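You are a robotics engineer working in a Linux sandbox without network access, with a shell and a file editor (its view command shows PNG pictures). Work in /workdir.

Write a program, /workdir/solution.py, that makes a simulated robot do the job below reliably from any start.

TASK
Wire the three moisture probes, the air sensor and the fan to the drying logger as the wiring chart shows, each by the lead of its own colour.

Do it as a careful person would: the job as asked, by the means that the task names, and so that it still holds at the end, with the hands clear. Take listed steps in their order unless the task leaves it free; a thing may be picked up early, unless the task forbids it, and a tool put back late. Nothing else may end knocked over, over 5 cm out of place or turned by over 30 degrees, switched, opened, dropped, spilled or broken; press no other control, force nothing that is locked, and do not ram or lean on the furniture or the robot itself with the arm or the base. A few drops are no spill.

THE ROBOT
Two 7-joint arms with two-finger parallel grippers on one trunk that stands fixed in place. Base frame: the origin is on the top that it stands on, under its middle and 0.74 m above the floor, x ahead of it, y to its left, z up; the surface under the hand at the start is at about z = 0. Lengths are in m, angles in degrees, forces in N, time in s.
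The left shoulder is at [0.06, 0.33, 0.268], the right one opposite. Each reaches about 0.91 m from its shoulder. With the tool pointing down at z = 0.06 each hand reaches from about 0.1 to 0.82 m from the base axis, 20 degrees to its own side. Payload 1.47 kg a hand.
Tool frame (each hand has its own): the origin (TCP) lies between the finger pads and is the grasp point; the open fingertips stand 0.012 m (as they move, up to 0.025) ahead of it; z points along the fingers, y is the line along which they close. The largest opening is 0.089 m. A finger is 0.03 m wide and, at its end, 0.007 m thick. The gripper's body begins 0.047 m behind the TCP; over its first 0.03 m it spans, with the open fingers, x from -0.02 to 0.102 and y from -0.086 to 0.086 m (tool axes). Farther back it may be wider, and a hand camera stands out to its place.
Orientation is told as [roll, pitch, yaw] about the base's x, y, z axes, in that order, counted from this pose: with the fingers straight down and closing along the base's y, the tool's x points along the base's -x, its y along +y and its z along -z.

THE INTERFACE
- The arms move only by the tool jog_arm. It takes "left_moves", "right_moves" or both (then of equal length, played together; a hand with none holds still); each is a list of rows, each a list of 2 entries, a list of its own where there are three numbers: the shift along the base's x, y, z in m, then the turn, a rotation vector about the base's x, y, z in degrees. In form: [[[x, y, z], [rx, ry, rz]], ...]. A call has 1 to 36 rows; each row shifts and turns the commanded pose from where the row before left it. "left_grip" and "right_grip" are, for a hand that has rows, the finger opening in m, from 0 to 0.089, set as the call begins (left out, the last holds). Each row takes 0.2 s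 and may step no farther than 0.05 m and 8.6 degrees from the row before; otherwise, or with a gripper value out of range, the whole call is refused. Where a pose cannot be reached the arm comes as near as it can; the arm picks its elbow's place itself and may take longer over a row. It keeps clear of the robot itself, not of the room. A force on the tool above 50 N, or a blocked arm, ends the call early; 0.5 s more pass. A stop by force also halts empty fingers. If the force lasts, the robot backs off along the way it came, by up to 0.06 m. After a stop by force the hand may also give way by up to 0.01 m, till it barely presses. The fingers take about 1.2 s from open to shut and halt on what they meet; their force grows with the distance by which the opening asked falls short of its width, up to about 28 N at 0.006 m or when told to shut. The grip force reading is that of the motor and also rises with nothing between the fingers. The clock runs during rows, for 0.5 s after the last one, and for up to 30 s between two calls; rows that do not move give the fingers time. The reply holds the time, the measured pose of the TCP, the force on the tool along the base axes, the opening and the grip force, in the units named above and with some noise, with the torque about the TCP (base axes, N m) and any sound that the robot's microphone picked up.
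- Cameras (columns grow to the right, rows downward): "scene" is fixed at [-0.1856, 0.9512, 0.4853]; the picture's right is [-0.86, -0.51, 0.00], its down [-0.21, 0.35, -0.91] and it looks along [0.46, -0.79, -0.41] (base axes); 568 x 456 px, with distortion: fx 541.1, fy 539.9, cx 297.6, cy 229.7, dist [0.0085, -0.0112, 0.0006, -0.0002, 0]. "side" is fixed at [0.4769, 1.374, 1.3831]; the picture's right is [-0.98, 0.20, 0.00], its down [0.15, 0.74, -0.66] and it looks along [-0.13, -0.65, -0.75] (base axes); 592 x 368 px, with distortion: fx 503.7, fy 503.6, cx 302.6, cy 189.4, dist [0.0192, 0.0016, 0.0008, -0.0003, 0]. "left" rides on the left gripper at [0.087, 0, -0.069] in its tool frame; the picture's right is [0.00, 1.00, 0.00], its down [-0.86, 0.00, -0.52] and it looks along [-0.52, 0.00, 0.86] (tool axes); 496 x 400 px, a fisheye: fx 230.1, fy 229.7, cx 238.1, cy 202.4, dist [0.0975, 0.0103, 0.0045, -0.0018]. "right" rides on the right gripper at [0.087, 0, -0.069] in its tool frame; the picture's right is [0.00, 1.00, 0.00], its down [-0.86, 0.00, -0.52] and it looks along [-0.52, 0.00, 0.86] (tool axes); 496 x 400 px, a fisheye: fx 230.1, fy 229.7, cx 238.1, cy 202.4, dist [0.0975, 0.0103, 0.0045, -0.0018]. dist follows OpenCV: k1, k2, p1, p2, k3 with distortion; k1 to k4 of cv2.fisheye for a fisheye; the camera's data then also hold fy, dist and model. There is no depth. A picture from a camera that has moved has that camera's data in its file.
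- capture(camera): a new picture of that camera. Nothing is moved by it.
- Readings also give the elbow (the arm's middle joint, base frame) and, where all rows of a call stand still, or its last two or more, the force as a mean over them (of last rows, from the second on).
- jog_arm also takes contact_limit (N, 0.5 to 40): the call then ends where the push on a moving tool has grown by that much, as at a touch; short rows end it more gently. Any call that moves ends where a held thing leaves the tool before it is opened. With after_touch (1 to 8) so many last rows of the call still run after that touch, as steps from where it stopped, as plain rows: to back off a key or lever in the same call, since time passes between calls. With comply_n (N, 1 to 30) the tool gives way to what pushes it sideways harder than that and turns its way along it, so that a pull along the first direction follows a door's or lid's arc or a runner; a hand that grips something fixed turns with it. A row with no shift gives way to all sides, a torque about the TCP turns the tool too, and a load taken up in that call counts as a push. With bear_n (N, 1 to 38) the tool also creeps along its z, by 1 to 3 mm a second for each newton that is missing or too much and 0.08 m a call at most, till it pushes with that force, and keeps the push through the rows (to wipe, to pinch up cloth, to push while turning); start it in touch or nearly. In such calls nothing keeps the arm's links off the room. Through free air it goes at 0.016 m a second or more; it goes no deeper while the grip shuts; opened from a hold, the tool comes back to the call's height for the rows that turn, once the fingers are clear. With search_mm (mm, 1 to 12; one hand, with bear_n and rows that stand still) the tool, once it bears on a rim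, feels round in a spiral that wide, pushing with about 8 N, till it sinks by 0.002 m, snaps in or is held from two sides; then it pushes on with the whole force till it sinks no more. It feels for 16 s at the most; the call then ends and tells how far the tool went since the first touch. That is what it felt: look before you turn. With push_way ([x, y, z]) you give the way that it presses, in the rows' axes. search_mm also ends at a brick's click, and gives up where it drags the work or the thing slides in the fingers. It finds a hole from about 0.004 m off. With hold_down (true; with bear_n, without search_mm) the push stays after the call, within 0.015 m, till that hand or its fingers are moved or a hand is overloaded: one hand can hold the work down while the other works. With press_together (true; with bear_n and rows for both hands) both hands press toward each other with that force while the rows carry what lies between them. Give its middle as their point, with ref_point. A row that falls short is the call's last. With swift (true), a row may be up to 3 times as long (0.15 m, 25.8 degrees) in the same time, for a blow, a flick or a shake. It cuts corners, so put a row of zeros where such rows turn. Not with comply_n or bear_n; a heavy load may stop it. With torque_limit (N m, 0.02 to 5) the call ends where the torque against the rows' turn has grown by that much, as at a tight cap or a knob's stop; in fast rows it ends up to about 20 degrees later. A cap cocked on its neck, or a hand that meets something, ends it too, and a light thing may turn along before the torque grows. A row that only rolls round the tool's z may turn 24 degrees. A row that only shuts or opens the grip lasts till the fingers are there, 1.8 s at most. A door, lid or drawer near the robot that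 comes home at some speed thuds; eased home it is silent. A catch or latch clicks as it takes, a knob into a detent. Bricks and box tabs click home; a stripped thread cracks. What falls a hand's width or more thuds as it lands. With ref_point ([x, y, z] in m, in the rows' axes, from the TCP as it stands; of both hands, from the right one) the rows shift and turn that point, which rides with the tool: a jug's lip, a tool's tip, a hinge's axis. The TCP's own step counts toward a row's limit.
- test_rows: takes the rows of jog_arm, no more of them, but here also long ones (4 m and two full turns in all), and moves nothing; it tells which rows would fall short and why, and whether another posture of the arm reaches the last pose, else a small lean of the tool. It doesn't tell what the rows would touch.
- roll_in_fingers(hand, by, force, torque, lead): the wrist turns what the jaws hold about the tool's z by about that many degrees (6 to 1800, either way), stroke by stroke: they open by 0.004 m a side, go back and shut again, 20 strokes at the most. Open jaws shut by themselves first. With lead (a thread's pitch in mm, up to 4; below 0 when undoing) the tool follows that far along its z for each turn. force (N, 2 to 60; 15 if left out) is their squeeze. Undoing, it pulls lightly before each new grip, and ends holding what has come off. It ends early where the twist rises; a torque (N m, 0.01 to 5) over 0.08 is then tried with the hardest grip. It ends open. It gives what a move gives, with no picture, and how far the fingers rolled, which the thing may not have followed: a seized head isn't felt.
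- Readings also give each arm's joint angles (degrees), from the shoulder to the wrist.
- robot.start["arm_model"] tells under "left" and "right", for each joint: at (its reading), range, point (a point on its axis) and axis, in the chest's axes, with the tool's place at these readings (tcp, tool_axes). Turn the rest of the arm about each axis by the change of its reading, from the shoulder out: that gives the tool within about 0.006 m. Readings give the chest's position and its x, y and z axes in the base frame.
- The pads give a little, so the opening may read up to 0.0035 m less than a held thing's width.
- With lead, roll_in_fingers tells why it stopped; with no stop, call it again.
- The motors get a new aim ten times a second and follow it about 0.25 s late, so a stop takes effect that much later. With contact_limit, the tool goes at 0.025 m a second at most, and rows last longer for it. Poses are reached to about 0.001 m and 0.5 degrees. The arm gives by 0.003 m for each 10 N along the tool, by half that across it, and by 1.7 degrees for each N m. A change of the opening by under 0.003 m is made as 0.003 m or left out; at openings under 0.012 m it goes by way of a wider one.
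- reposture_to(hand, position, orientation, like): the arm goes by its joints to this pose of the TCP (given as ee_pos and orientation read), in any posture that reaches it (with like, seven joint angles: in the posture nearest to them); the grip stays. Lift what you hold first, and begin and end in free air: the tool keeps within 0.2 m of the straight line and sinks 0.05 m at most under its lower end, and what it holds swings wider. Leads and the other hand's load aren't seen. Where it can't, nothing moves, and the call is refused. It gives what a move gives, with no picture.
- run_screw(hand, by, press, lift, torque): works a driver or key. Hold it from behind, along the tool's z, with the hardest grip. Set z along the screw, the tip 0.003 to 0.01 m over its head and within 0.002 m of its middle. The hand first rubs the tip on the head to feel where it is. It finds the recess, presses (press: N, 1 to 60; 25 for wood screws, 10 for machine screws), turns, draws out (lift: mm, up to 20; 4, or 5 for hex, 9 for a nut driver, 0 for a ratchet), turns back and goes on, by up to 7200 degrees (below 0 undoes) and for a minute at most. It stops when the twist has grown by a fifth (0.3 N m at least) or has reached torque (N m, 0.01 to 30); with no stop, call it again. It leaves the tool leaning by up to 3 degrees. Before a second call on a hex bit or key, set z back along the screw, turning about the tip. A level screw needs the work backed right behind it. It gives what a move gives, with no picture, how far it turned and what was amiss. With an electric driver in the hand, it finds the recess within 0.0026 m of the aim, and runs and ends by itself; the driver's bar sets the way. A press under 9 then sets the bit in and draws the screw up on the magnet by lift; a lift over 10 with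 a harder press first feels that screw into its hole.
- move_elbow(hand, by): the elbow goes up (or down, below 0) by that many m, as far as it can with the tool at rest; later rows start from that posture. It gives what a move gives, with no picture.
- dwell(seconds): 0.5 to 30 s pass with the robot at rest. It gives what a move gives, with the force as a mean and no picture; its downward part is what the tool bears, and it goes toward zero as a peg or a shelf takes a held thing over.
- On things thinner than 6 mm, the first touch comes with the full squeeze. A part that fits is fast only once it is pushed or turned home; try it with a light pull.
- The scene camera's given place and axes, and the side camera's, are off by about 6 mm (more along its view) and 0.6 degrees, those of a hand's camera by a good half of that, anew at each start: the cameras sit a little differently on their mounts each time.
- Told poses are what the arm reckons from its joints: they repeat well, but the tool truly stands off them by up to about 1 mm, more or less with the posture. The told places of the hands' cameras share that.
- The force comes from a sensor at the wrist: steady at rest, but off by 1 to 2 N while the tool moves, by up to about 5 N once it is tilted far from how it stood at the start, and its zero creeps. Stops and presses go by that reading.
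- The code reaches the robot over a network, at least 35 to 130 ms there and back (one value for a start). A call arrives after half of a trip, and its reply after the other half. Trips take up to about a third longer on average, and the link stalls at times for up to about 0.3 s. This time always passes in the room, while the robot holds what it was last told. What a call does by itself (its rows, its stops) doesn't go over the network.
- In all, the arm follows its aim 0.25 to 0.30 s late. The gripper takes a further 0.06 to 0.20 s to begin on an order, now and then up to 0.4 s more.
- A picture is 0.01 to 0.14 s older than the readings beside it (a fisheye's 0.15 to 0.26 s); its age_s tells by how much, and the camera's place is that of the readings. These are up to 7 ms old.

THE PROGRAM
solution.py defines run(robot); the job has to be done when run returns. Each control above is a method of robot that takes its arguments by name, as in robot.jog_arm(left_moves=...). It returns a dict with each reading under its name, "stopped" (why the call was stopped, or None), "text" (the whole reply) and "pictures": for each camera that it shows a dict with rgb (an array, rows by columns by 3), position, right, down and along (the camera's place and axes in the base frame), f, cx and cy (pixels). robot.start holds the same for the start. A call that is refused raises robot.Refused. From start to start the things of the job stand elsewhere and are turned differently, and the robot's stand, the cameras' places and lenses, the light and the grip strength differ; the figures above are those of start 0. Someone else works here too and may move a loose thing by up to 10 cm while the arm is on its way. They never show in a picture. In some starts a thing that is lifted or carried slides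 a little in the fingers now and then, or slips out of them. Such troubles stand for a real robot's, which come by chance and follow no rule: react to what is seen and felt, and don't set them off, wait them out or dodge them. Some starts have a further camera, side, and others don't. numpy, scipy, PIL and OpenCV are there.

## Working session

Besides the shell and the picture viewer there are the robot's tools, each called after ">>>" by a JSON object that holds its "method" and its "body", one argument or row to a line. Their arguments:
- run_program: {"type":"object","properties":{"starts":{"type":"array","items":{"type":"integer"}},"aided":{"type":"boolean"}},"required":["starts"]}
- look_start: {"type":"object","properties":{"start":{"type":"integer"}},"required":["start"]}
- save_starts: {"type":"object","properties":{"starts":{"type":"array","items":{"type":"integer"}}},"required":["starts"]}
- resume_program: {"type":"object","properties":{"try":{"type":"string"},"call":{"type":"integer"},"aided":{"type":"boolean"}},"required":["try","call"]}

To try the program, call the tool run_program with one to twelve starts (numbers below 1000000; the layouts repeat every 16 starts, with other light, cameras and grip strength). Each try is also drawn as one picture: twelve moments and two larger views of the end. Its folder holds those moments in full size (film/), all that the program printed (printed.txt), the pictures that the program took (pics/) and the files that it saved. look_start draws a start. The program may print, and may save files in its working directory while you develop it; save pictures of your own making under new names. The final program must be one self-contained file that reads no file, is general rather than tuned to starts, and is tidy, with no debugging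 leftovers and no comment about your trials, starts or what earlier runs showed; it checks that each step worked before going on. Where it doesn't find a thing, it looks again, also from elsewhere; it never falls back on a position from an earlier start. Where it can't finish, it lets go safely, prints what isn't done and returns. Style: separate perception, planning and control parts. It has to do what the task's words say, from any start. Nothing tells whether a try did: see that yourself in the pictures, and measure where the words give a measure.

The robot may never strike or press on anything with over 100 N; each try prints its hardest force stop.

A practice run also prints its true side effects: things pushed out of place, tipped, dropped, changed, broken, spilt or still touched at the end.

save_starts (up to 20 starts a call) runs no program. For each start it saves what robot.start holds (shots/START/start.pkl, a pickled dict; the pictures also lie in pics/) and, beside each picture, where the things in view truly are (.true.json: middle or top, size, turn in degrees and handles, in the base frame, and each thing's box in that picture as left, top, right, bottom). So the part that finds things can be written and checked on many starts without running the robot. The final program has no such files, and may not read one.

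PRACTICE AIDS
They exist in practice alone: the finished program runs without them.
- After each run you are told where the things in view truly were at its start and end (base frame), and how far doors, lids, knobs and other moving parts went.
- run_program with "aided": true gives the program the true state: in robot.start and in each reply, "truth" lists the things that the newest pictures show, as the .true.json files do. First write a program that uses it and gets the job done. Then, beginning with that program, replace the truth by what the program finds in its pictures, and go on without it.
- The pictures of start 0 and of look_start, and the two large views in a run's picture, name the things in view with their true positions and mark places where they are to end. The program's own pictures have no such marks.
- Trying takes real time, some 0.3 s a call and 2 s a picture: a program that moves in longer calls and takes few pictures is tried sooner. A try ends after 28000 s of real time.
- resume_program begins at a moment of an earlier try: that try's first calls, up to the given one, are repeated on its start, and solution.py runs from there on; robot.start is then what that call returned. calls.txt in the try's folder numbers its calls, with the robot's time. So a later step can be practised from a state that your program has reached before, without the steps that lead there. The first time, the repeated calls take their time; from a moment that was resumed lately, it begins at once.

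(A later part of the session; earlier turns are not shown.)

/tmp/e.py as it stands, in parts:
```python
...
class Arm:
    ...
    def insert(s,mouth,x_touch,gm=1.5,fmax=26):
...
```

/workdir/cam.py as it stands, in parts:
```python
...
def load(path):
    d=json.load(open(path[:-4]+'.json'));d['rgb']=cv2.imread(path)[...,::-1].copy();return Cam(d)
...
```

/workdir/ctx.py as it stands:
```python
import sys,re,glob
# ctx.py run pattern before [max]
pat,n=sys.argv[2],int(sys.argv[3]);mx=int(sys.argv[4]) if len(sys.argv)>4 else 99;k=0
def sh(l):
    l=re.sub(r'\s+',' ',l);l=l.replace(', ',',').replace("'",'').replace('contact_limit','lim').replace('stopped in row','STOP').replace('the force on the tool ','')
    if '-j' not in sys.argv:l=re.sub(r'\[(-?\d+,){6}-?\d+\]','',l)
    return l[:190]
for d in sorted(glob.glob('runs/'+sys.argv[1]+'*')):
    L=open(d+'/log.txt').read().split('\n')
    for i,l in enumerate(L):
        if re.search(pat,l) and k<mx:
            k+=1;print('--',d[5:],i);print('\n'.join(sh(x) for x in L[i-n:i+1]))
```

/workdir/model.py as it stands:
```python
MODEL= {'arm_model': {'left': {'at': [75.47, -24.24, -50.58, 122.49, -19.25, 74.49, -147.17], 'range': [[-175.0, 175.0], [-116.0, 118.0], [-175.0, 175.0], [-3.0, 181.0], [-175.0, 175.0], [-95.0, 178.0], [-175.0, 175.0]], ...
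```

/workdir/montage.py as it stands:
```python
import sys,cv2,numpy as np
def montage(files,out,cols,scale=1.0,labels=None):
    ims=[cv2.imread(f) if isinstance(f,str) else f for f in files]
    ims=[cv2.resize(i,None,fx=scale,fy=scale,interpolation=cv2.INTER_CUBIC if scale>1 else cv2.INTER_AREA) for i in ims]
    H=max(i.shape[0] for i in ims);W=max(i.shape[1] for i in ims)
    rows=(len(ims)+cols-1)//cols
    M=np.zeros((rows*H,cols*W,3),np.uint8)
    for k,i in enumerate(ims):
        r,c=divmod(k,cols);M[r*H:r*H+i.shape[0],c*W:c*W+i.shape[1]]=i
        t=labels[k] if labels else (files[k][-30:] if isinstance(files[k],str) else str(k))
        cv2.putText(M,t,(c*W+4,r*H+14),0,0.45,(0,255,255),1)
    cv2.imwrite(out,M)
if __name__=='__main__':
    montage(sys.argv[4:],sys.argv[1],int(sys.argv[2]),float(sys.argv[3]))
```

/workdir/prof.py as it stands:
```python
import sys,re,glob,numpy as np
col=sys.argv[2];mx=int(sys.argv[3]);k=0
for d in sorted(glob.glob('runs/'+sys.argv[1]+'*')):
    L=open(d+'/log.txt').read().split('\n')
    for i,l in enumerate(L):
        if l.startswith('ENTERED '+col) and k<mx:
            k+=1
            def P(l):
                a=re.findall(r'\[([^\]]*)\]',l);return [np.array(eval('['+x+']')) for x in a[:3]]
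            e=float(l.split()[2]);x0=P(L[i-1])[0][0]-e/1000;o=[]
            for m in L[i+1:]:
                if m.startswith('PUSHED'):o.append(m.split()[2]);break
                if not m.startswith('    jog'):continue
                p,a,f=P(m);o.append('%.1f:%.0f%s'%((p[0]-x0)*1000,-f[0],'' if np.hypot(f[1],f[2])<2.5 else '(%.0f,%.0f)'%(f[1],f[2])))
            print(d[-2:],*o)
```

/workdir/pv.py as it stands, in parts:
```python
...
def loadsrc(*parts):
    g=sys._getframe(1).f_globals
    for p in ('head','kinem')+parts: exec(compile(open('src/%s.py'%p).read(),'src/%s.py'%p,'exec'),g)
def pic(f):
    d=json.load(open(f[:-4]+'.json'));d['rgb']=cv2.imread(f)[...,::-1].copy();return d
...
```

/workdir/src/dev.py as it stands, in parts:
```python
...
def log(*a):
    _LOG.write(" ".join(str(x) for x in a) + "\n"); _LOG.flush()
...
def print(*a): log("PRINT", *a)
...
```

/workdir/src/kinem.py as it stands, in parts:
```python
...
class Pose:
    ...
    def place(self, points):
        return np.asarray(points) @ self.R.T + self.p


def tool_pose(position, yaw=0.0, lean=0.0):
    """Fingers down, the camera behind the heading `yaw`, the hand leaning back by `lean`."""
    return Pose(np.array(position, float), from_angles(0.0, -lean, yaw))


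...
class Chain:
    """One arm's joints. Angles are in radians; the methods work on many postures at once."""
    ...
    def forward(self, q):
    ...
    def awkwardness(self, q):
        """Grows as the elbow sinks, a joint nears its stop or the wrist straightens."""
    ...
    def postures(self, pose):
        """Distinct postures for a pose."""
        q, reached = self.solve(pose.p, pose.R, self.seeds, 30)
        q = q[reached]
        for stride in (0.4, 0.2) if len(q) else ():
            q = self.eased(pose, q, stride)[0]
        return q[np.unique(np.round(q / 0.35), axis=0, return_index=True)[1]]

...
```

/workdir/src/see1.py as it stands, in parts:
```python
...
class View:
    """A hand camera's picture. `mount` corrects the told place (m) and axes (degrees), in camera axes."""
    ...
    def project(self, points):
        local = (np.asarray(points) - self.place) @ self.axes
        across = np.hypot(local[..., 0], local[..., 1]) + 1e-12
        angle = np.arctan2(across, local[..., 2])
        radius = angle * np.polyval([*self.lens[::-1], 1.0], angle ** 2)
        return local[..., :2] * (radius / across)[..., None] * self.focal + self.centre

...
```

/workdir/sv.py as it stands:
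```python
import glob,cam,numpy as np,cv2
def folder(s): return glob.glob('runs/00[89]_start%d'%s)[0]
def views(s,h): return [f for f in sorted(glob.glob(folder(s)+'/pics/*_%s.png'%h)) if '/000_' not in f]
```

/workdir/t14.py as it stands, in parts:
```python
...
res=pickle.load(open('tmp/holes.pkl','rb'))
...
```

View /workdir/tmp/m.png

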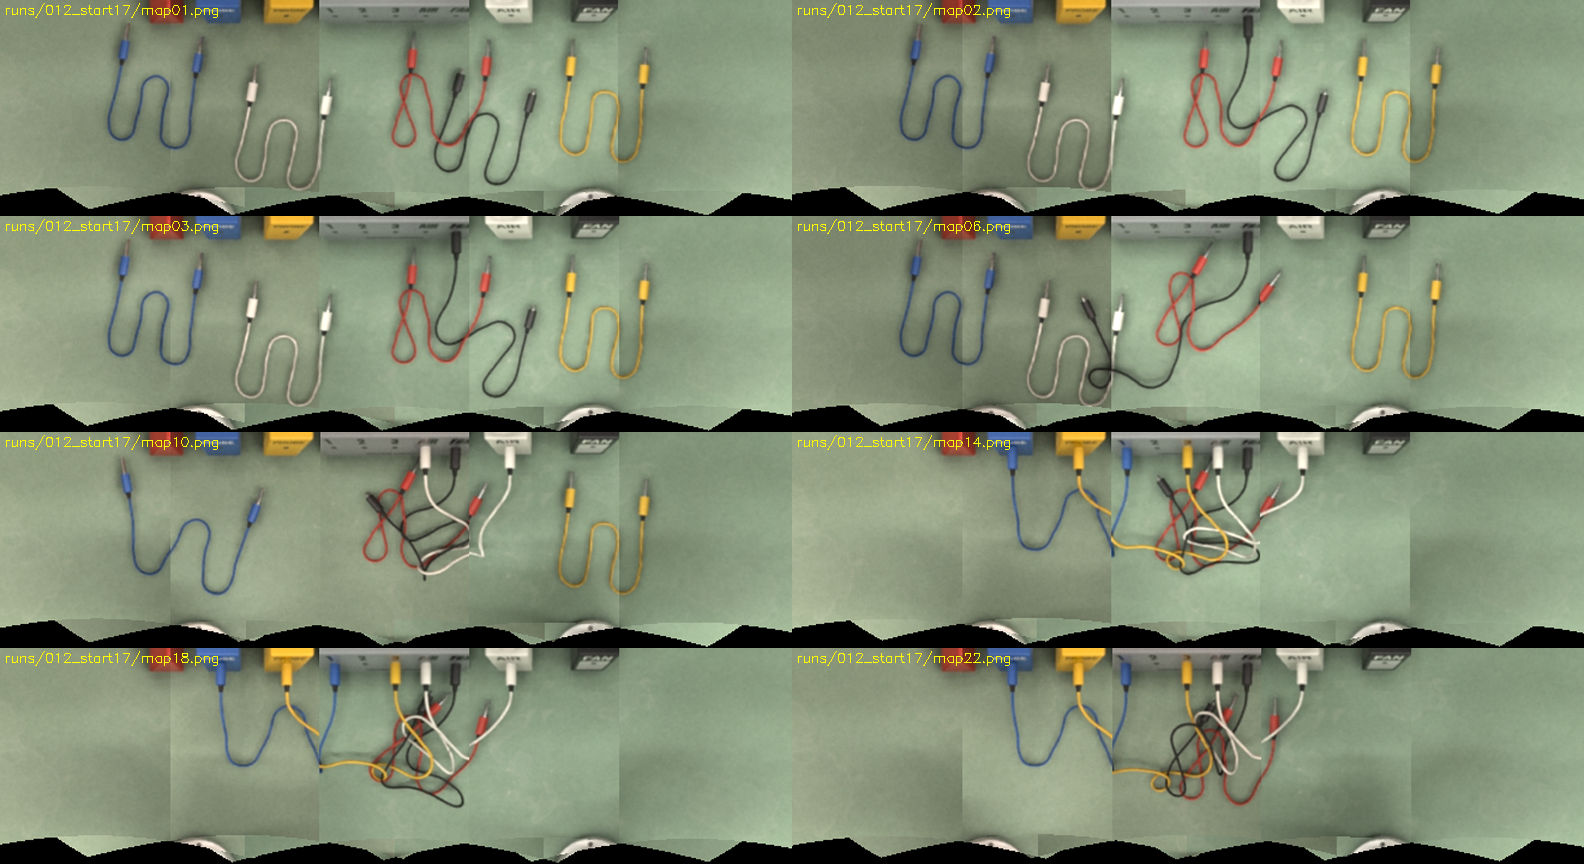

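```bash
cd /workdir && grep -h "short\|REFUSED" runs/01[12]*/log.txt | sed 's/  */ /g; s/, /,/g; s/F \[[^]]*\]//; s/w 0\.[0-9]*//' | cut -c1-260 | head -60
```

```text
 jog l 229.2 [0.2967,-0.2,0.23] [0.1,-19.9,17.9]   [67,22,8,90,-24,71,-79] ['left hand out of reach,approached as far as the arm can: row 1 (row 1: the arm would meet the other arm; short by 0.027 m and 0.0 degrees)']
 jog r 2123.7 [0.1318,0.0988,0.4158] [0.1,-22.5,-0.2]   [53,-10,35,98,-17,90,-92] {'contact_limit': 5.0} ['right hand out of reach,approached as far as the arm can: row 1 (row 1: the arm would meet the other arm; short by 0.02 m and 3.0 degrees)']
 REFUSED reposture_to was refused: it found no way there; nothing moved
 jog r 2125.1 [0.1317,0.0989,0.4144] [0.1,-22.5,-0.2]   [53,-10,35,98,-17,89,-92] {'contact_limit': 6.0} ['right hand out of reach,approached as far as the arm can: row 3 (row 3: the arm would meet the other arm; short by 0.035 m and 2.0 degrees)']
 jog r 2125.9 [0.132,0.099,0.4138] [0.1,-22.6,-0.2]   [53,-10,35,98,-17,89,-92] {'contact_limit': 3.0} ['right hand out of reach,approached as far as the arm can: row 1 (row 1: the arm would meet the other arm; short by 0.03 m and 0.0 degrees)']
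 jog r 2127.7 [0.0825,0.0696,0.558] [-0.2,-30.9,-0.2]   [60,2,50,64,-36,121,-87] ["right hand out of reach,approached as far as the arm can: row 5 (row 5: the arm would meet the robot's body; short by 0.034 m and 2.0 degrees)"]
 jog r 298.5 [0.2575,-0.2209,0.0555] [-0.3,-21.9,-15.9]   [-32,-35,66,163,-139,-23,13] {'contact_limit': 3.0} ["right hand out of reach,approached as far as the arm can: row 3 (row 3: the arm would meet the robot's body; short by 0.017 m and 0.0 degrees)"]
 jog r 520.8 [0.2715,0.1611,0.2072] [0.0,-21.9,24.0]   [65,32,17,80,149,-60,68] ['right hand out of reach,approached as far as the arm can: row 1 (row 1: the arm would meet the other arm; short by 0.021 m and 0.0 degrees)']
 jog r 522.5 [0.2724,0.161,0.1887] [0.0,-22.0,24.0]   [88,33,-19,80,172,-54,53] ['right hand out of reach,approached as far as the arm can: row 1 (row 1: the arm would meet the other arm; short by 0.01 m and 0.0 degrees)']
PRINT Trying again: the right arm fell short.
 jog r 528.6 [0.2687,0.1589,0.3778] [0.2,-22.1,24.0]   [74,45,1,26,162,-95,47] ['right hand out of reach,approached as far as the arm can: row 3 (row 3: joint 6 at its end (1 is at the shoulder); short by 0.021 m and 0.0 degrees)']
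 jog l 1010.4 [0.2753,0.2302,0.0783] [-0.2,-0.1,0.1]   [-15,-44,50,171,44,50,174] {'contact_limit': 3.0} ["left hand out of reach,approached as far as the arm can: row 2 (row 2: the arm would meet the robot's body; short by 0.019 m and 0.0 degrees)"]
 jog l 231.9 [0.2969,-0.2003,0.2295] [0.2,-20.1,17.9]   [68,22,7,90,-24,71,-80] ['left hand out of reach,approached as far as the arm can: row 1 (row 1: the arm would meet the other arm; short by 0.028 m and 0.0 degrees)']
 REFUSED reposture_to was refused: it found no way there; nothing moved
 REFUSED reposture_to was refused: it found no way there; nothing moved
 REFUSED reposture_to was refused: it found no way there; nothing moved
 REFUSED reposture_to was refused: it found no way there; nothing moved
 REFUSED reposture_to was refused: it found no way there; nothing moved
 jog l 2046.8 [0.2218,-0.1399,0.5415] [-0.1,-43.8,0.1]   [83,6,11,70,-46,102,-98] {'contact_limit': 5.0} ['left hand out of reach,approached as far as the arm can: row 1 (row 1: the arm would meet the other arm; short by 0.028 m and 4.0 degrees)']
 REFUSED reposture_to was refused: it found no way there; nothing moved
```

```bash
cd /workdir && python3 - <<'E'
from model import MODEL
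import numpy as np
np.set_printoptions(suppress=True,precision=3,linewidth=200)
for k,v in MODEL['arm_model']['right'].items(): print(k,np.array(v).tolist())
E
```

```text
at [60.61, -23.78, -22.26, 119.83, -8.91, 82.48, -138.69]
range [[-175.0, 175.0], [-116.0, 118.0], [-175.0, 175.0], [-3.0, 181.0], [-175.0, 175.0], [-95.0, 178.0], [-175.0, 175.0]]
point [[0.06, -0.33, 0.0], [0.06, -0.33, 0.0], [0.002, -0.433, 0.2682], [0.0412, -0.404, 0.2877], [0.3119, -0.1824, 0.3186], [0.3119, -0.1824, 0.3186], [0.369, -0.1324, 0.2216]]
axis [[0.0, 0.0, 1.0], [-0.8713, 0.4907, 0.0], [-0.1979, -0.3514, 0.9151], [-0.6363, 0.7562, 0.1528], [0.7453, 0.6537, -0.1314], [-0.6595, 0.7517, -0.0008], [0.0002, -0.001, -1.0]]
slides [False, False, False, False, False, False, False]
tcp [0.369, -0.1326, 0.0718]
tool_axes [[-1.0, 0.0009, -0.0002], [0.0009, 1.0, -0.001], [0.0002, -0.001, -1.0]]
```

```bash
cd /workdir && python3 prof.py 012 black 12 | cut -c1-260; python3 prof.py 012 blue 6 | cut -c1-300
```

```text
16 3.5:2 4.0:4 6.1:6(2,2) 6.0:5 6.5:8 7.5:10 7.4:8 8.0:12 10.5:11 12.1:12 True
16 3.2:3 3.6:4 5.5:5 5.5:5 6.5:7 7.4:9 7.5:8 9.2:9 11.3:9 True
17 3.3:1 4.6:4 5.8:6(-2,2) 5.8:5 6.8:8 7.8:9 7.8:8 9.9:9 10.1:8 True
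17 4.0:0 5.2:2 5.7:7 5.7:5 7.1:7 8.0:10 8.0:8 8.5:14(-1,3) 8.5:13 8.5:11(2,-2) 8.5:12(-0,-3) 8.5:13 8.8:15 8.9:14 11.4:13 True
18 3.2:2 3.5:7(-1,3) 3.5:4 5.0:6 5.0:5 5.1:6 5.3:6(2,2) 5.1:4(-2,-3) 5.2:6 5.2:6 5.3:5 5.3:6 5.4:3(0,-3) 5.4:6 5.2:6 6.0:9(1,3) 6.1:8 6.1:11 6.6:13 8.5:14 8.5:14 8.8:10 8.9:12 10.5:14 True
18 3.7:1 4.6:3 5.2:5 6.3:7 6.8:9 7.3:11 7.9:15 7.9:13 8.6:17 8.4:16 8.7:19 12.8:15 True
23 3.4:2 4.7:3 5.3:6 5.3:5 6.0:8 7.1:9 7.2:9 7.3:8 9.1:10(2,3) 9.1:7 9.1:8 10.3:10 True
23 2.6:4 3.2:6 3.3:10 4.8:7 5.2:9 6.0:12 6.4:14 7.1:16 7.6:19 8.9:19 10.4:20 12.8:20(1,-3) False
24 3.6:0 5.2:1 6.3:4 6.4:3 7.3:6 7.3:5 7.8:8 9.8:9 11.1:9 False
24 3.2:3 3.7:4 4.7:7 4.7:7 5.6:8 5.9:9 6.5:13(1,2) 6.6:12 6.8:15 6.9:14 7.1:16 8.3:20 8.4:19 11.9:15(-1,-2) True
16 10.1:-1 10.1:-0 11.6:1 12.8:3 13.1:2 15.3:3 17.3:3 18.7:3 19.6:5 20.6:8 21.7:10 21.8:9 22.8:10 24.6:10 24.8:10 26.3:10 28.1:10 28.7:10 30.3:10 True
16 11.1:-0 12.8:1 14.1:4 15.2:8(-1,3) 15.2:3(0,-3) 15.2:5 17.8:4 19.6:4 21.1:6 21.6:9 21.6:9 21.6:8 21.8:10 22.9:14(-1,3) 23.0:15(0,3) 23.1:9(0,-4) 23.1:11 25.8:12 25.8:8 25.8:10 26.8:12 28.8:12 30.8:12 33.3:12 True
17 8.8:-0 10.3:-0 11.9:0 12.8:2 14.3:4 16.2:4 17.9:3 19.9:4 20.5:7(2,3) 20.5:6 20.8:8 21.7:11 22.5:14(1,3) 22.5:12 22.6:12 24.5:13 26.5:13 28.3:11(-1,-2) 29.9:11 30.9:11 True
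17 11.0:-0 12.1:2 13.0:3 13.9:6 13.9:6 16.7:4 18.2:5 19.8:6 20.4:9 20.9:11 20.8:12 20.8:8 21.0:13 21.3:12 21.2:12 21.7:16(1,3) 21.8:14 22.1:18 22.0:16 24.1:18 25.2:14(1,-2) 25.2:14(1,-2) 25.9:13 25.9:13 26.7:18(2,4) 27.1:14 27.3:14 29.0:16 31.2:14 True
18 10.9:-0 12.7:2 14.9:2 15.9:3 17.8:2 19.5:3 20.5:5 21.4:7 23.1:9 24.6:9 26.2:9 28.2:9 30.9:9 True
18 11.3:1 12.2:3 13.0:7 13.2:5 16.2:5 17.7:4 18.8:5 20.1:8 20.1:8 20.2:9 20.7:14(-0,3) 20.7:11 20.9:16 21.2:17(-0,3) 21.1:12 21.1:14 21.9:19(0,4) 22.0:16 22.0:17 22.1:16 25.5:14 27.3:14 29.5:14 31.9:14 True
```

```bash
cd /workdir && python3 ctx.py 012_start17 'did not find' 40 1 | grep -v "^ *jog . [0-9.]* .*lim: 4.0}  *$" | cut -c1-150 | tail -42
```

```text
-- 012_start17 627
TAKEN 0.6 0.0144
 jog l 931.3 [0.3315,0.3068,0.1197] [0.2,0.3,-5.1] F [0.1,0.6,0.0] w 0.0144  {lim: 5.0} 
 jog l 935.0 [0.3309,0.2857,0.0637] [-0.1,0.3,0.0] F [0.2,0.4,0.0] w 0.0144  {lim: 5.0} 
 jog l 936.5 [0.3311,0.2856,0.064] [-0.1,0.3,-0.1] F [0.07,0.43,0.05] w 0.0144  
 jog l 941.5 [0.3548,0.2856,0.064] [0.0,-0.1,0.0] F [-0.2,0.2,-0.1] w 0.0144  {lim: 4.0} STOP 12 (left hand): changed by as much as was asked; the com
 jog l 942.3 [0.3496,0.2863,0.0638] [0.0,-0.1,0.0] F [0.2,0.4,-0.1] w 0.0144  
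 jog l 946.9 [0.3544,0.2864,0.0647] [0.0,-0.1,-0.1] F [-0.1,0.0,-0.9] w 0.0144  {lim: 4.0} STOP 11 (left hand): changed by as much as was asked; the c
 jog l 947.7 [0.3492,0.2867,0.0659] [0.0,-0.1,0.0] F [0.2,0.1,-0.1] w 0.0144  
 jog l 952.3 [0.3542,0.2864,0.0637] [0.0,-0.1,-0.1] F [0.0,0.0,-0.2] w 0.0144  {lim: 4.0} STOP 12 (left hand): changed by as much as was asked; the co
 jog l 953.1 [0.349,0.2869,0.0635] [0.0,-0.1,0.0] F [0.2,0.6,-0.3] w 0.0144  
 jog l 957.5 [0.3527,0.2888,0.0639] [0.1,0.1,0.0] F [-0.4,0.3,-0.4] w 0.0144  {lim: 4.0} STOP 11 (left hand): changed by as much as was asked; the com
 jog l 958.4 [0.3477,0.2888,0.0633] [0.0,0.1,0.0] F [0.1,0.5,-0.3] w 0.0144  
 jog l 962.9 [0.355,0.2844,0.0639] [0.1,0.0,0.0] F [-0.2,0.9,0.3] w 0.0144  {lim: 4.0} STOP 12 (left hand): changed by as much as was asked; the comma
 jog l 963.8 [0.3499,0.2842,0.0636] [0.0,0.1,0.0] F [0.4,0.6,-0.1] w 0.0144  
 jog l 968.5 [0.353,0.2855,0.0673] [0.0,0.3,0.0] F [-1.1,0.8,-1.3] w 0.0144  {lim: 4.0} STOP 12 (left hand): changed by as much as was asked; the comm
 jog l 969.3 [0.3488,0.2858,0.0687] [0.0,0.1,0.0] F [0.2,0.4,-0.3] w 0.0144  
 jog l 973.4 [0.3524,0.2889,0.0667] [-0.1,-0.3,0.0] F [-0.4,0.5,-0.3] w 0.0144  {lim: 4.0} STOP 10 (left hand): changed by as much as was asked; the c
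 jog l 974.2 [0.3478,0.2886,0.0672] [0.0,-0.4,-0.1] F [-0.1,0.5,-0.2] w 0.0144  
 jog l 979.0 [0.3542,0.2838,0.0656] [0.2,0.6,0.2] F [-0.4,1.3,-1.2] w 0.0144  {lim: 4.0} STOP 13 (left hand): changed by as much as was asked; the com
 jog l 979.8 [0.3496,0.2839,0.0659] [0.0,0.0,0.2] F [0.1,0.7,-0.4] w 0.0144  
 jog l 984.0 [0.3526,0.2856,0.0601] [-0.1,-0.4,-0.3] F [-0.6,0.2,-0.3] w 0.0144  {lim: 4.0} STOP 10 (left hand): changed by as much as was asked; the 
 jog l 984.8 [0.3478,0.286,0.0608] [-0.1,-0.4,-0.3] F [0.2,0.5,-0.2] w 0.0144  
 jog l 989.0 [0.3531,0.2889,0.0623] [-0.1,0.3,0.2] F [-0.5,0.7,0.0] w 0.0144  {lim: 4.0} STOP 11 (left hand): changed by as much as was asked; the com
 jog l 989.8 [0.3478,0.2883,0.0627] [-0.2,-0.3,0.2] F [0.2,0.5,-0.3] w 0.0144  
 jog l 994.4 [0.3541,0.2842,0.0628] [-0.2,-0.2,0.2] F [-0.1,1.0,0.3] w 0.0144  {lim: 4.0} STOP 11 (left hand): changed by as much as was asked; the co
 jog l 995.2 [0.3491,0.2836,0.0627] [-0.2,-0.2,0.2] F [0.2,0.6,-0.3] w 0.0144  
 jog l 999.8 [0.3529,0.2862,0.0688] [0.3,-0.3,-0.3] F [-0.3,0.5,-0.2] w 0.0144  {lim: 4.0} STOP 11 (left hand): changed by as much as was asked; the c
 jog l 1000.6 [0.3477,0.2857,0.0696] [0.3,-0.3,-0.3] F [0.3,0.6,-0.4] w 0.0144  
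PRINT Trying again: the blue plug did not find its socket.
```

```bash
cd /workdir && python3 - <<'E'
import json,glob
f=sorted(glob.glob('shots/1/pics/*.true.json'))
print(f)
seen=set()
for g in f:
    d=json.load(open(g))
    for t in (d if isinstance(d,list) else d.get('things',d)):
        k=t['name']
        if k not in seen and 'lead' not in k: seen.add(k);print({a:b for a,b in t.items() if a!='box'})
E
python3 - <<'E'
import cv2,glob,sys
sys.path.insert(0,'/workdir')
import montage
a=cv2.imread('/workdir/runs/012_start17/film/11_2810s.png');print(a.shape)
import os;print(os.listdir('/workdir/runs/012_start17/film'))
b=cv2.imread('/workdir/runs/012_start23/film/04_533s.png')
c=cv2.imread('/workdir/runs/012_start17/film/09_2190s.png')
montage.montage([a,b,c],'/workdir/tmp/m.png',3,1.0,['','',''])
E
```

```text
['shots/1/pics/000_left.true.json', 'shots/1/pics/000_right.true.json', 'shots/1/pics/000_scene.true.json', 'shots/1/pics/000_side.true.json']
{'name': 'blue plug', 'centre': [0.365, 0.45, 0.007], 'size': [0.014, 0.014, 0.07], 'yaw': -100.0, 'tilt': 90, 'foot_top_z': [0.0, 0.015]}
{'name': 'white plug', 'centre': [0.296, 0.237, 0.007], 'size': [0.014, 0.014, 0.07], 'yaw': -100.0, 'tilt': 90, 'foot_top_z': [0.0, 0.015]}
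{'name': 'red plug', 'centre': [0.35, -0.028, 0.007], 'size': [0.014, 0.014, 0.07], 'yaw': -96.0, 'tilt': 90, 'foot_top_z': [0.0, 0.015]}
{'name': 'black plug', 'centre': [0.3, -0.103, 0.007], 'size': [0.014, 0.014, 0.05], 'yaw': -105.0, 'tilt': 90, 'foot_top_z': [0.0, 0.014]}
{'name': 'yellow plug', 'centre': [0.337, -0.292, 0.007], 'size': [0.014, 0.014, 0.07], 'yaw': -96.0, 'tilt': 90, 'foot_top_z': [0.0, 0.015]}
{'name': 'wiring chart', 'centre': [0.647, -0.097, 0.169], 'size': [0.42, 0.17, 0.337], 'yaw': -89.0, 'tilt': 0, 'foot_top_z': [0.0, 0.337]}
(400, 640, 3)
['07_1165s.png', '03_261s.png', '06_941s.png', '05_686s.png', '02_128s.png', '00_0s.png', '09_2190s.png', '11_2810s.png', '08_1603s.png', '04_502s.png', '01_74s.png', '10_2432s.png']
```

View /workdir/tmp/m.png

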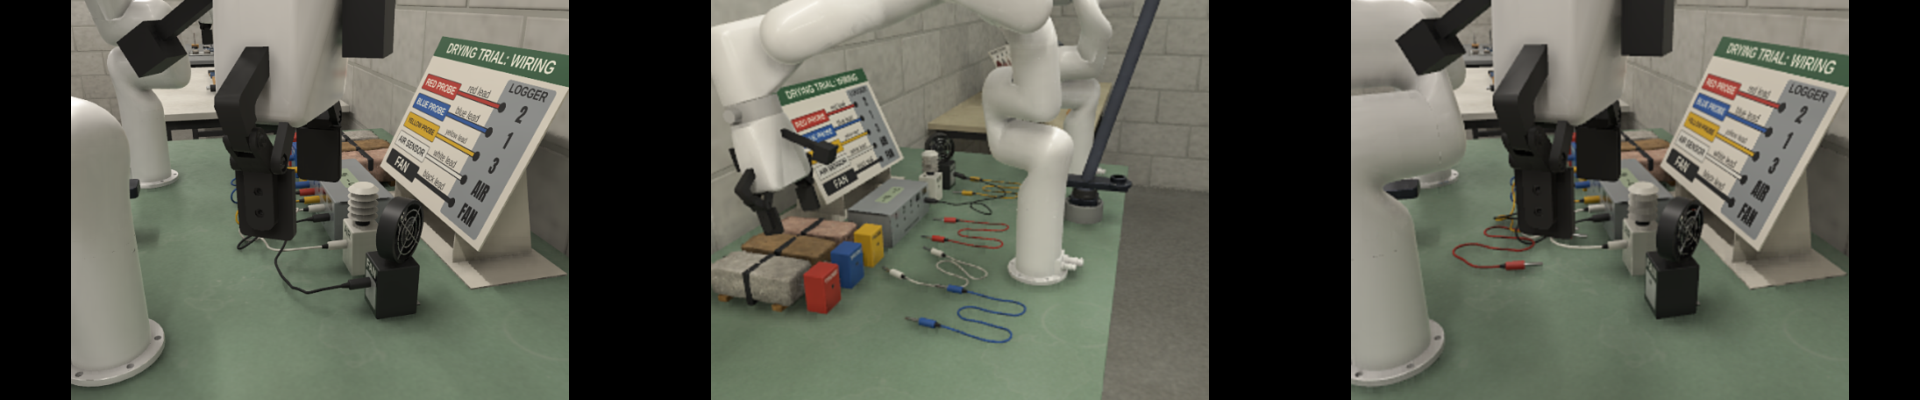

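```bash
cd /workdir && cat pv.py | head -30; python3 - <<'E'
from t14 import *
import glob,json
s=1;holes,m=res[s]
V=[View(pic(f),'right',0.089,m['right']) for f in vfiles(s,'right')]
ims=[]
for v in V:
    if -0.62<v.place[1]<-0.05:
        im=np.clip(v.rgb[...,::-1]*1.5,0,255).astype(np.uint8).copy()
        c=v.project(np.array([.42,-.28,.11]))
        im=cv2.resize(im,None,fx=3,fy=3,interpolation=cv2.INTER_CUBIC)
        for x,col in((.40,(0,0,255)),(.415,(0,255,255))):
            for y0,hw,top in((-.32,.048,.17),(-.2,.032,.15)):
                P=np.array([[x,y0-hw,.09],[x,y0-hw,top],[x,y0+hw,top],[x,y0+hw,.09]])
                cv2.polylines(im,[((v.project(P)+.5)*3).astype(np.int32)],True,col,1)
        x0,y0=int(np.clip(c[0]*3-300,0,im.shape[1]-600)),int(np.clip(c[1]*3-200,0,im.shape[0]-400))
        ims.append(im[y0:y0+400,x0:x0+600]);print(v.place.round(3))
montage.montage(ims[:6],'tmp/m.png',3,0.9,['']*9)
E
```

```text
import json,glob,sys,time
import cv2,numpy as np,montage
from sv import folder,views as vfiles
def loadsrc(*parts):
    g=sys._getframe(1).f_globals
    for p in ('head','kinem')+parts: exec(compile(open('src/%s.py'%p).read(),'src/%s.py'%p,'exec'),g)
def pic(f):
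    d=json.load(open(f[:-4]+'.json'));d['rgb']=cv2.imread(f)[...,::-1].copy();return d
np.set_printoptions(suppress=True,precision=4,linewidth=200)
[ 0.264 -0.62   0.305]
[ 0.263 -0.42   0.305]
[ 0.263 -0.22   0.305]
[ 0.196 -0.32   0.281]
[ 0.202 -0.535  0.171]
[ 0.2   -0.323  0.172]
[ 0.203 -0.235  0.171]
```

View /workdir/tmp/m.png

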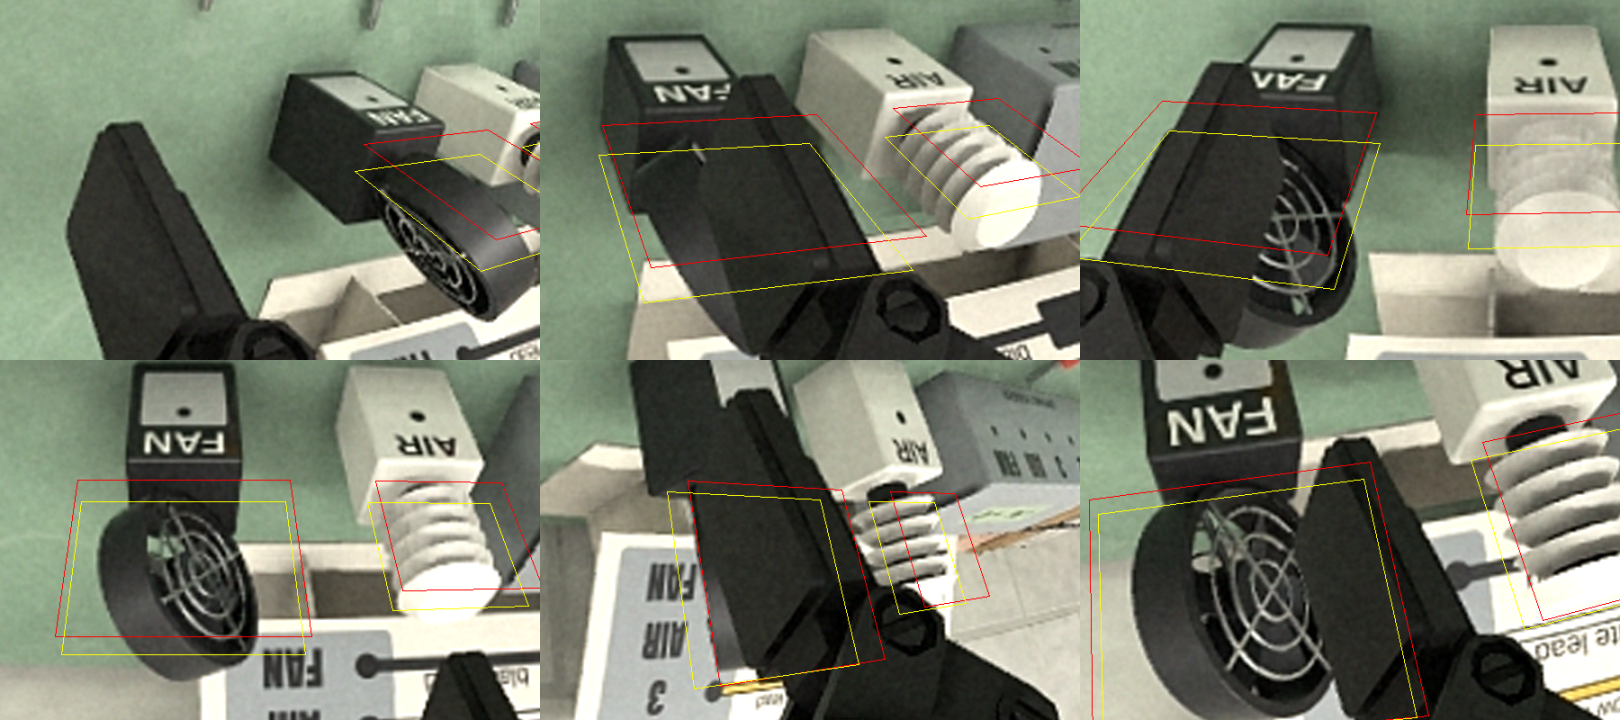

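```bash
cd /workdir && ls shots/*/pics/000_side.png | tr '\n' ' '; python3 montage.py tmp/m.png 4 0.68 $(ls shots/*/pics/000_side.png | head -12)
```

```text
shots/0/pics/000_side.png shots/1/pics/000_side.png shots/10/pics/000_side.png shots/11/pics/000_side.png shots/12/pics/000_side.png shots/13/pics/000_side.png shots/14/pics/000_side.png shots/15/pics/000_side.png shots/2/pics/000_side.png shots/3/pics/000_side.png shots/4/pics/000_side.png shots/5/pics/000_side.png shots/6/pics/000_side.png shots/7/pics/000_side.png shots/8/pics/000_side.png shots/9/pics/000_side.png 
```

View /workdir/tmp/m.png

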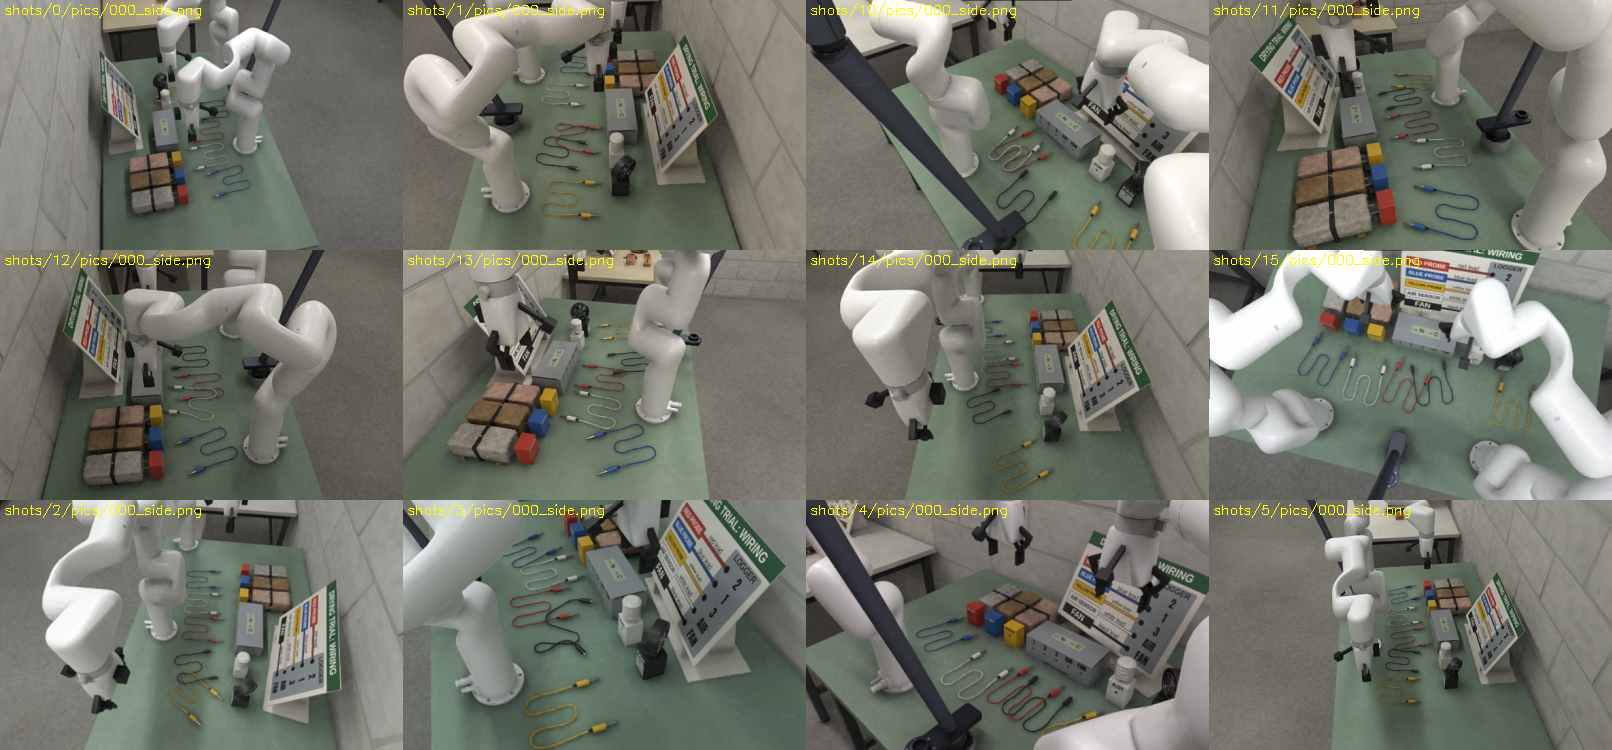

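```bash
cd /workdir && cat > t16.py <<'E'
from pv import *
import re
loadsrc()
from model import MODEL
C={h[0]:Chain(MODEL,h) for h in('left','right')}
rows=[]
for f in glob.glob('runs/01[12]*/log.txt'):
    for l in open(f):
        m=re.search(r'^\s+(jog|rep) (\w) .*?\[(-?\d+(?:, -?\d+){6})\]',l)
        if m:rows.append((m.group(2),eval(m.group(3)),'body' if "robot's body" in l else 'other' if 'other arm' in l else ''))
for h in 'lr':
    R=[r for r in rows if r[0]==h];q=np.radians([r[1] for r in R]);c=C[h]
    p,Rm,pts,ax=c.forward(q)
    def seg(P,base,top):
        d=P-base;d[...,2]-=np.clip(d[...,2],0,top);return np.linalg.norm(d,axis=-1)
    base=c.shoulder*[1,1,0]
    names=['wc','w7','flange','body','cam','fore']
    P=np.stack([pts[:,4],p-0.247*Rm[:,:,2],p-0.15*Rm[:,:,2],p-0.07*Rm[:,:,2],p+Rm@np.array([.087,0,-.08]),0.5*(pts[:,3]+pts[:,4])],1)
    D=seg(P,base,0.3)
    print(h,names,'j4');
    for k in range(6):print(' ',names[k],np.sort(np.unique(D[:,k].round(3)))[:8])
    print('  j4',np.sort(np.unique(np.degrees(q[:,3]).round()))[-8:])
    for i,r in enumerate(R):
        if r[2]=='body':print('  BODY',D[i].round(3),r[1],P[i,:2].round(2).tolist())
E
python3 t16.py
```

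```text
l ['wc', 'w7', 'flange', 'body', 'cam', 'fore'] j4
  wc [0.146 0.151 0.154 0.165 0.169 0.17  0.176 0.177]
  w7 [0.163 0.164 0.165 0.171 0.172 0.173 0.174 0.176]
  flange [0.17  0.172 0.174 0.182 0.183 0.184 0.185 0.186]
  body [0.169 0.171 0.174 0.194 0.199 0.2   0.202 0.204]
  cam [0.126 0.129 0.13  0.131 0.132 0.133 0.134 0.135]
  fore [0.13  0.131 0.134 0.137 0.138 0.139 0.14  0.142]
  j4 [169. 170. 171. 172. 174. 175. 176. 177.]
  BODY [0.178 0.239 0.238 0.238 0.163 0.15 ] (-15, -44, 50, 171, 44, 50, 174) [[0.2, 0.22, 0.33], [0.28, 0.23, 0.33]]
r ['wc', 'w7', 'flange', 'body', 'cam', 'fore'] j4
  wc [0.134 0.139 0.144 0.148 0.149 0.151 0.158 0.159]
  w7 [0.172 0.173 0.174 0.175 0.176 0.177 0.178 0.179]
  flange [0.159 0.16  0.162 0.173 0.18  0.181 0.182 0.184]
  body [0.175 0.176 0.179 0.181 0.182 0.183 0.184 0.185]
  cam [0.098 0.116 0.117 0.12  0.123 0.132 0.134 0.135]
  fore [0.119 0.127 0.132 0.133 0.135 0.136 0.137 0.138]
  j4 [171. 172. 173. 174. 175. 176. 178. 181.]
  BODY [0.223 0.173 0.189 0.206 0.165 0.176] (-32, -35, 66, 163, -139, -23, 13) [[0.24, -0.2, 0.31], [0.17, -0.2, 0.28]]
  BODY [0.582 0.626 0.558 0.51  0.497 0.417] (60, 2, 50, 64, -36, 121, -87) [[-0.04, -0.01, 0.77], [-0.05, 0.07, 0.77]]
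```

```bash
cd /workdir && cat > t16.py <<'E'
from pv import *
import re
loadsrc()
from model import MODEL
C={h[0]:Chain(MODEL,h) for h in('left','right')}
def spine(h,q):
    p,R,pts,ax=C[h].forward(np.radians([q]));p,R,pts=p[0],R[0],pts[0]
    K=[pts[0]*[1,1,0],pts[0],pts[2],pts[3],pts[4],p-0.247*R[:,2],p-0.06*R[:,2]]
    return np.array([np.linspace(a,b,8) for a,b in zip(K,K[1:])])
N=['col','upper','elb','fore','wrist','hand']
ok=[]
for f in glob.glob('runs/012*/log.txt'):
    cur={}
    for l in open(f):
        m=re.search(r'^\s+(jog|rep) (\w) .*?\[(-?\d+(?:, -?\d+){6})\]',l)
        if not m:continue
        h=m.group(2);cur[h]=eval(m.group(3))
        if len(cur)<2:continue
        o='l' if h=='r' else 'r'
        if 'other arm' in l or np.random.rand()<0.5:
            a,b=spine(h,cur[h]),spine(o,cur[o]);D=np.linalg.norm(a[:,:,None,None]-b,axis=-1);i=np.unravel_index(D.argmin(),D.shape)
            if 'other arm' in l:print(round(D.min(),3),N[i[0]],N[i[2]],a[i[0],i[1]].round(2),b[i[2],i[3]].round(2),cur[o])
            else:ok.append((round(D.min(),3),N[i[0]],N[i[2]]))
print(sorted(set(ok))[:14])
for y,yaw in((.82,45),(.85,60)):
  c=C['l'];P=tool_pose([.26,y,.26],yaw);q=c.postures(P);k=np.argsort(c.awkwardness(q))[:3];print(np.degrees(q[k]).round(),c.awkwardness(q)[k],c.forward(q[k])[2][:,2])
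E
python3 t16.py
```

```text
0.176 fore upper [0.19 0.2  0.44] [0.02 0.26 0.41] (-62, -30, 6, 133, 3, 77, 152)
0.191 fore upper [0.2  0.2  0.43] [0.02 0.26 0.41] (-62, -30, 6, 133, 3, 77, 152)
0.146 hand elb [ 0.14 -0.14  0.62] [ 0.05 -0.22  0.55] (-75, -31, 16, 132, 8, 77, 147)
0.187 wrist fore [ 0.21 -0.23  0.46] [ 0.08 -0.32  0.55] (-65, -30, 8, 132, 4, 77, 151)
0.118 hand upper [0.08 0.1  0.54] [0.01 0.19 0.52] (-71, -30, 13, 132, 7, 78, 148)
0.117 hand upper [0.08 0.1  0.55] [0.01 0.19 0.52] (-71, -30, 13, 132, 7, 78, 148)
0.117 hand upper [0.08 0.1  0.55] [0.01 0.19 0.52] (-71, -30, 13, 132, 7, 78, 148)
[(np.float64(0.157), 'hand', 'upper'), (np.float64(0.161), 'hand', 'elb'), (np.float64(0.17), 'wrist', 'upper'), (np.float64(0.176), 'fore', 'fore'), (np.float64(0.178), 'wrist', 'elb'), (np.float64(0.183), 'wrist', 'elb'), (np.float64(0.186), 'fore', 'fore'), (np.float64(0.189), 'wrist', 'upper'), (np.float64(0.193), 'wrist', 'elb'), (np.float64(0.195), 'hand', 'col'), (np.float64(0.197), 'wrist', 'upper'), (np.float64(0.199), 'fore', 'fore'), (np.float64(0.2), 'hand', 'col'), (np.float64(0.2), 'hand', 'upper')]
[[-32.  13. -40.  99.   9.  71. 151.]
 [-46.  11. -24.  99.   5.  71. 154.]
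 [-29.  14. -43.  99.  10.  71. 150.]] [0.1338 0.135  0.1426] [[0.1163 0.3653 0.5535]
 [0.0997 0.3711 0.5555]
 [0.1204 0.364  0.5528]]
[[ -21.   27.  -61.   91.   24.   77.  155.]
 [  55.  -60.  -82.   87.  -61.   98. -154.]
 [-126.   54.   92.   88.  -54.   93. -157.]] [0.4461 1.0887 1.0973] [[ 0.1845  0.3782  0.529 ]
 [-0.0866  0.5387  0.4127]
 [-0.0795  0.5226  0.4395]]
```

```bash
cd /workdir && for r in 18 16; do grep -n -B22 "cannot follow" runs/012_start$r/log.txt | grep -E "MOVE|CLOSE|TAKEN|rep |right_grip': 0.0}|PRINT" | sed 's/  */ /g; s/, /,/g; s/F \[[^]]*\]//; s/w 0\.[0-9]*//' | cut -c1-170 | head -24; done; grep -h -B3 REFUSED runs/012*/log.txt | grep -v "^--" | sed 's/  */ /g; s/, /,/g; s/F \[[^]]*\]//; s/w 0\.[0-9]*//' | cut -c1-130 | grep -B1 REFUSED | grep -v "^--\|REF"
```

```text
1028-MOVE 1590.8 plug in black right lean 22.0 at [ 0.2568 -0.595 0.0298] to ('black',array([ 0.3996,-0.6193,0.0451])) [ 0.3428 -0.6194 0.0677]
1029- rep l 1594.6 [0.3212,0.3811,0.2677] [1.0,8.1,13.7]   [-68,-51,41,138,26,92,151] 
1030- rep l 1596.0 [0.2624,0.5636,0.2947] [0.1,1.2,27.3]   [-65,-34,13,135,7,79,151] 
1031- rep l 1597.1 [0.2505,0.5995,0.3005] [0.0,0.2,30.1]   [-68,-30,10,132,5,77,150] 
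1035- rep r 1608.9 [0.27,-0.5959,0.3301] [-0.1,-21.8,-90.0]   [-4,-13,-27,113,154,-69,66] 
1036- rep r 1610.1 [0.2568,-0.5953,0.2196] [0.1,-22.0,-90.2]   [-6,-12,-26,132,149,-51,76] 
1039-CLOSE black [ 0.2558 -0.6103 0.0073] -92.0 0.88 0
1044- jog r 1622.8 [0.2557,-0.5979,0.0297] [0.1,-22.0,-91.7]   [1,15,-31,146,131,-16,111] {'right_grip': 0.0} 
1045-TAKEN 0.0 0.0144
1046:PRINT Trying again: the right arm cannot follow the path.
1086-MOVE 1673.9 plug in black right lean 22.0 at [ 0.2567 -0.595 0.0298] to ('black',array([ 0.3996,-0.6193,0.0451])) [ 0.3428 -0.6194 0.0677]
1087- rep l 1676.8 [0.3206,0.3829,0.2672] [0.5,8.2,13.7]   [-66,-49,40,139,25,91,153] 
1088- rep l 1678.3 [0.2621,0.564,0.2947] [0.3,1.4,27.3]   [-68,-34,15,135,8,79,150] 
1089- rep l 1679.2 [0.2498,0.6004,0.3001] [0.1,-0.1,29.8]   [-70,-30,12,132,6,77,149] 
1093- rep r 1689.9 [0.2699,-0.5948,0.3299] [0.0,-22.0,-92.1]   [0,-13,-30,113,152,-70,70] 
1094- rep r 1691.1 [0.2572,-0.5949,0.2198] [0.1,-22.1,-92.3]   [-2,-12,-30,132,148,-52,79] 
1097-CLOSE black [ 0.2558 -0.6098 0.0073] -92.0 0.87 0
1102- jog r 1704.0 [0.2567,-0.5983,0.0296] [0.0,-22.0,-92.3]   [2,16,-33,145,136,-16,105] {'right_grip': 0.0} 
1103-TAKEN 0.0 0.0144
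1104:PRINT Trying again: the right arm cannot follow the path.
1204-MOVE 1845.4 plug in black right lean 22.0 at [ 0.2401 -0.6536 0.0298] to ('black',array([ 0.3996,-0.6193,0.0451])) [ 0.3428 -0.6194 0.0677]
1205- rep l 1848.2 [0.3199,0.3824,0.2674] [0.6,8.0,14.0]   [-66,-49,39,139,25,91,153] 
1206- rep l 1849.5 [0.2615,0.5643,0.294] [0.0,1.6,27.4]   [-69,-34,16,135,8,79,150] 
1207- rep l 1850.5 [0.2503,0.6004,0.3008] [-0.2,0.0,30.1]   [-71,-30,13,132,7,77,149] 
1105-MOVE 1746.0 tow yellow right lean 0.0 at [ 0.3306 -0.1778 0.0255] to None [ 0.2185 -0.1906 0.04 ]
1108- rep r 1757.1 [0.2704,-0.1777,0.3295] [-0.2,-0.1,-4.6]   [48,-44,-8,136,-6,87,-132] 
1109- rep r 1758.4 [0.3305,-0.1778,0.219] [-0.1,0.4,-4.6]   [47,-32,-16,147,-9,65,-138] 
1115- jog r 1770.7 [0.3311,-0.178,0.0263] [-0.1,-0.3,-4.6]   [50,-3,-21,162,-4,21,-143] {'right_grip': 0.0} 
1116:PRINT Trying again: the right arm cannot follow the path.
 jog r 2123.7 [0.1318,0.0988,0.4158] [0.1,-22.5,-0.2]   [53,-10,35,98,-17,90,-92] {'contact_limit': 5.0} ['right hand out of reach
 jog r 1711.3 [0.2703,-0.5981,0.3301] [0.1,-21.9,-92.1]   [-4,-12,-28,113,154,-69,68] 
 rep r 2422.1 [0.2693,-0.259,0.3296] [0.0,0.1,90.2]   [-72,-83,32,134,38,121,44] 
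 jog r 2629.1 [0.2698,-0.2986,0.3307] [0.0,14.7,0.2]   [-43,-49,30,131,17,107,158] 
 jog l 1034.1 [0.2695,0.4404,0.3298] [0.1,-0.1,-0.1]   [40,-30,-43,120,160,-84,4] 
 rep r 674.1 [0.2701,-0.2271,0.3296] [0.1,-22.1,-4.0]   [-29,-48,30,131,-157,-71,-4] 
 jog l 2046.8 [0.2218,-0.1399,0.5415] [-0.1,-43.8,0.1]   [83,6,11,70,-46,102,-98] {'contact_limit': 5.0} ['left hand out of reach,
```

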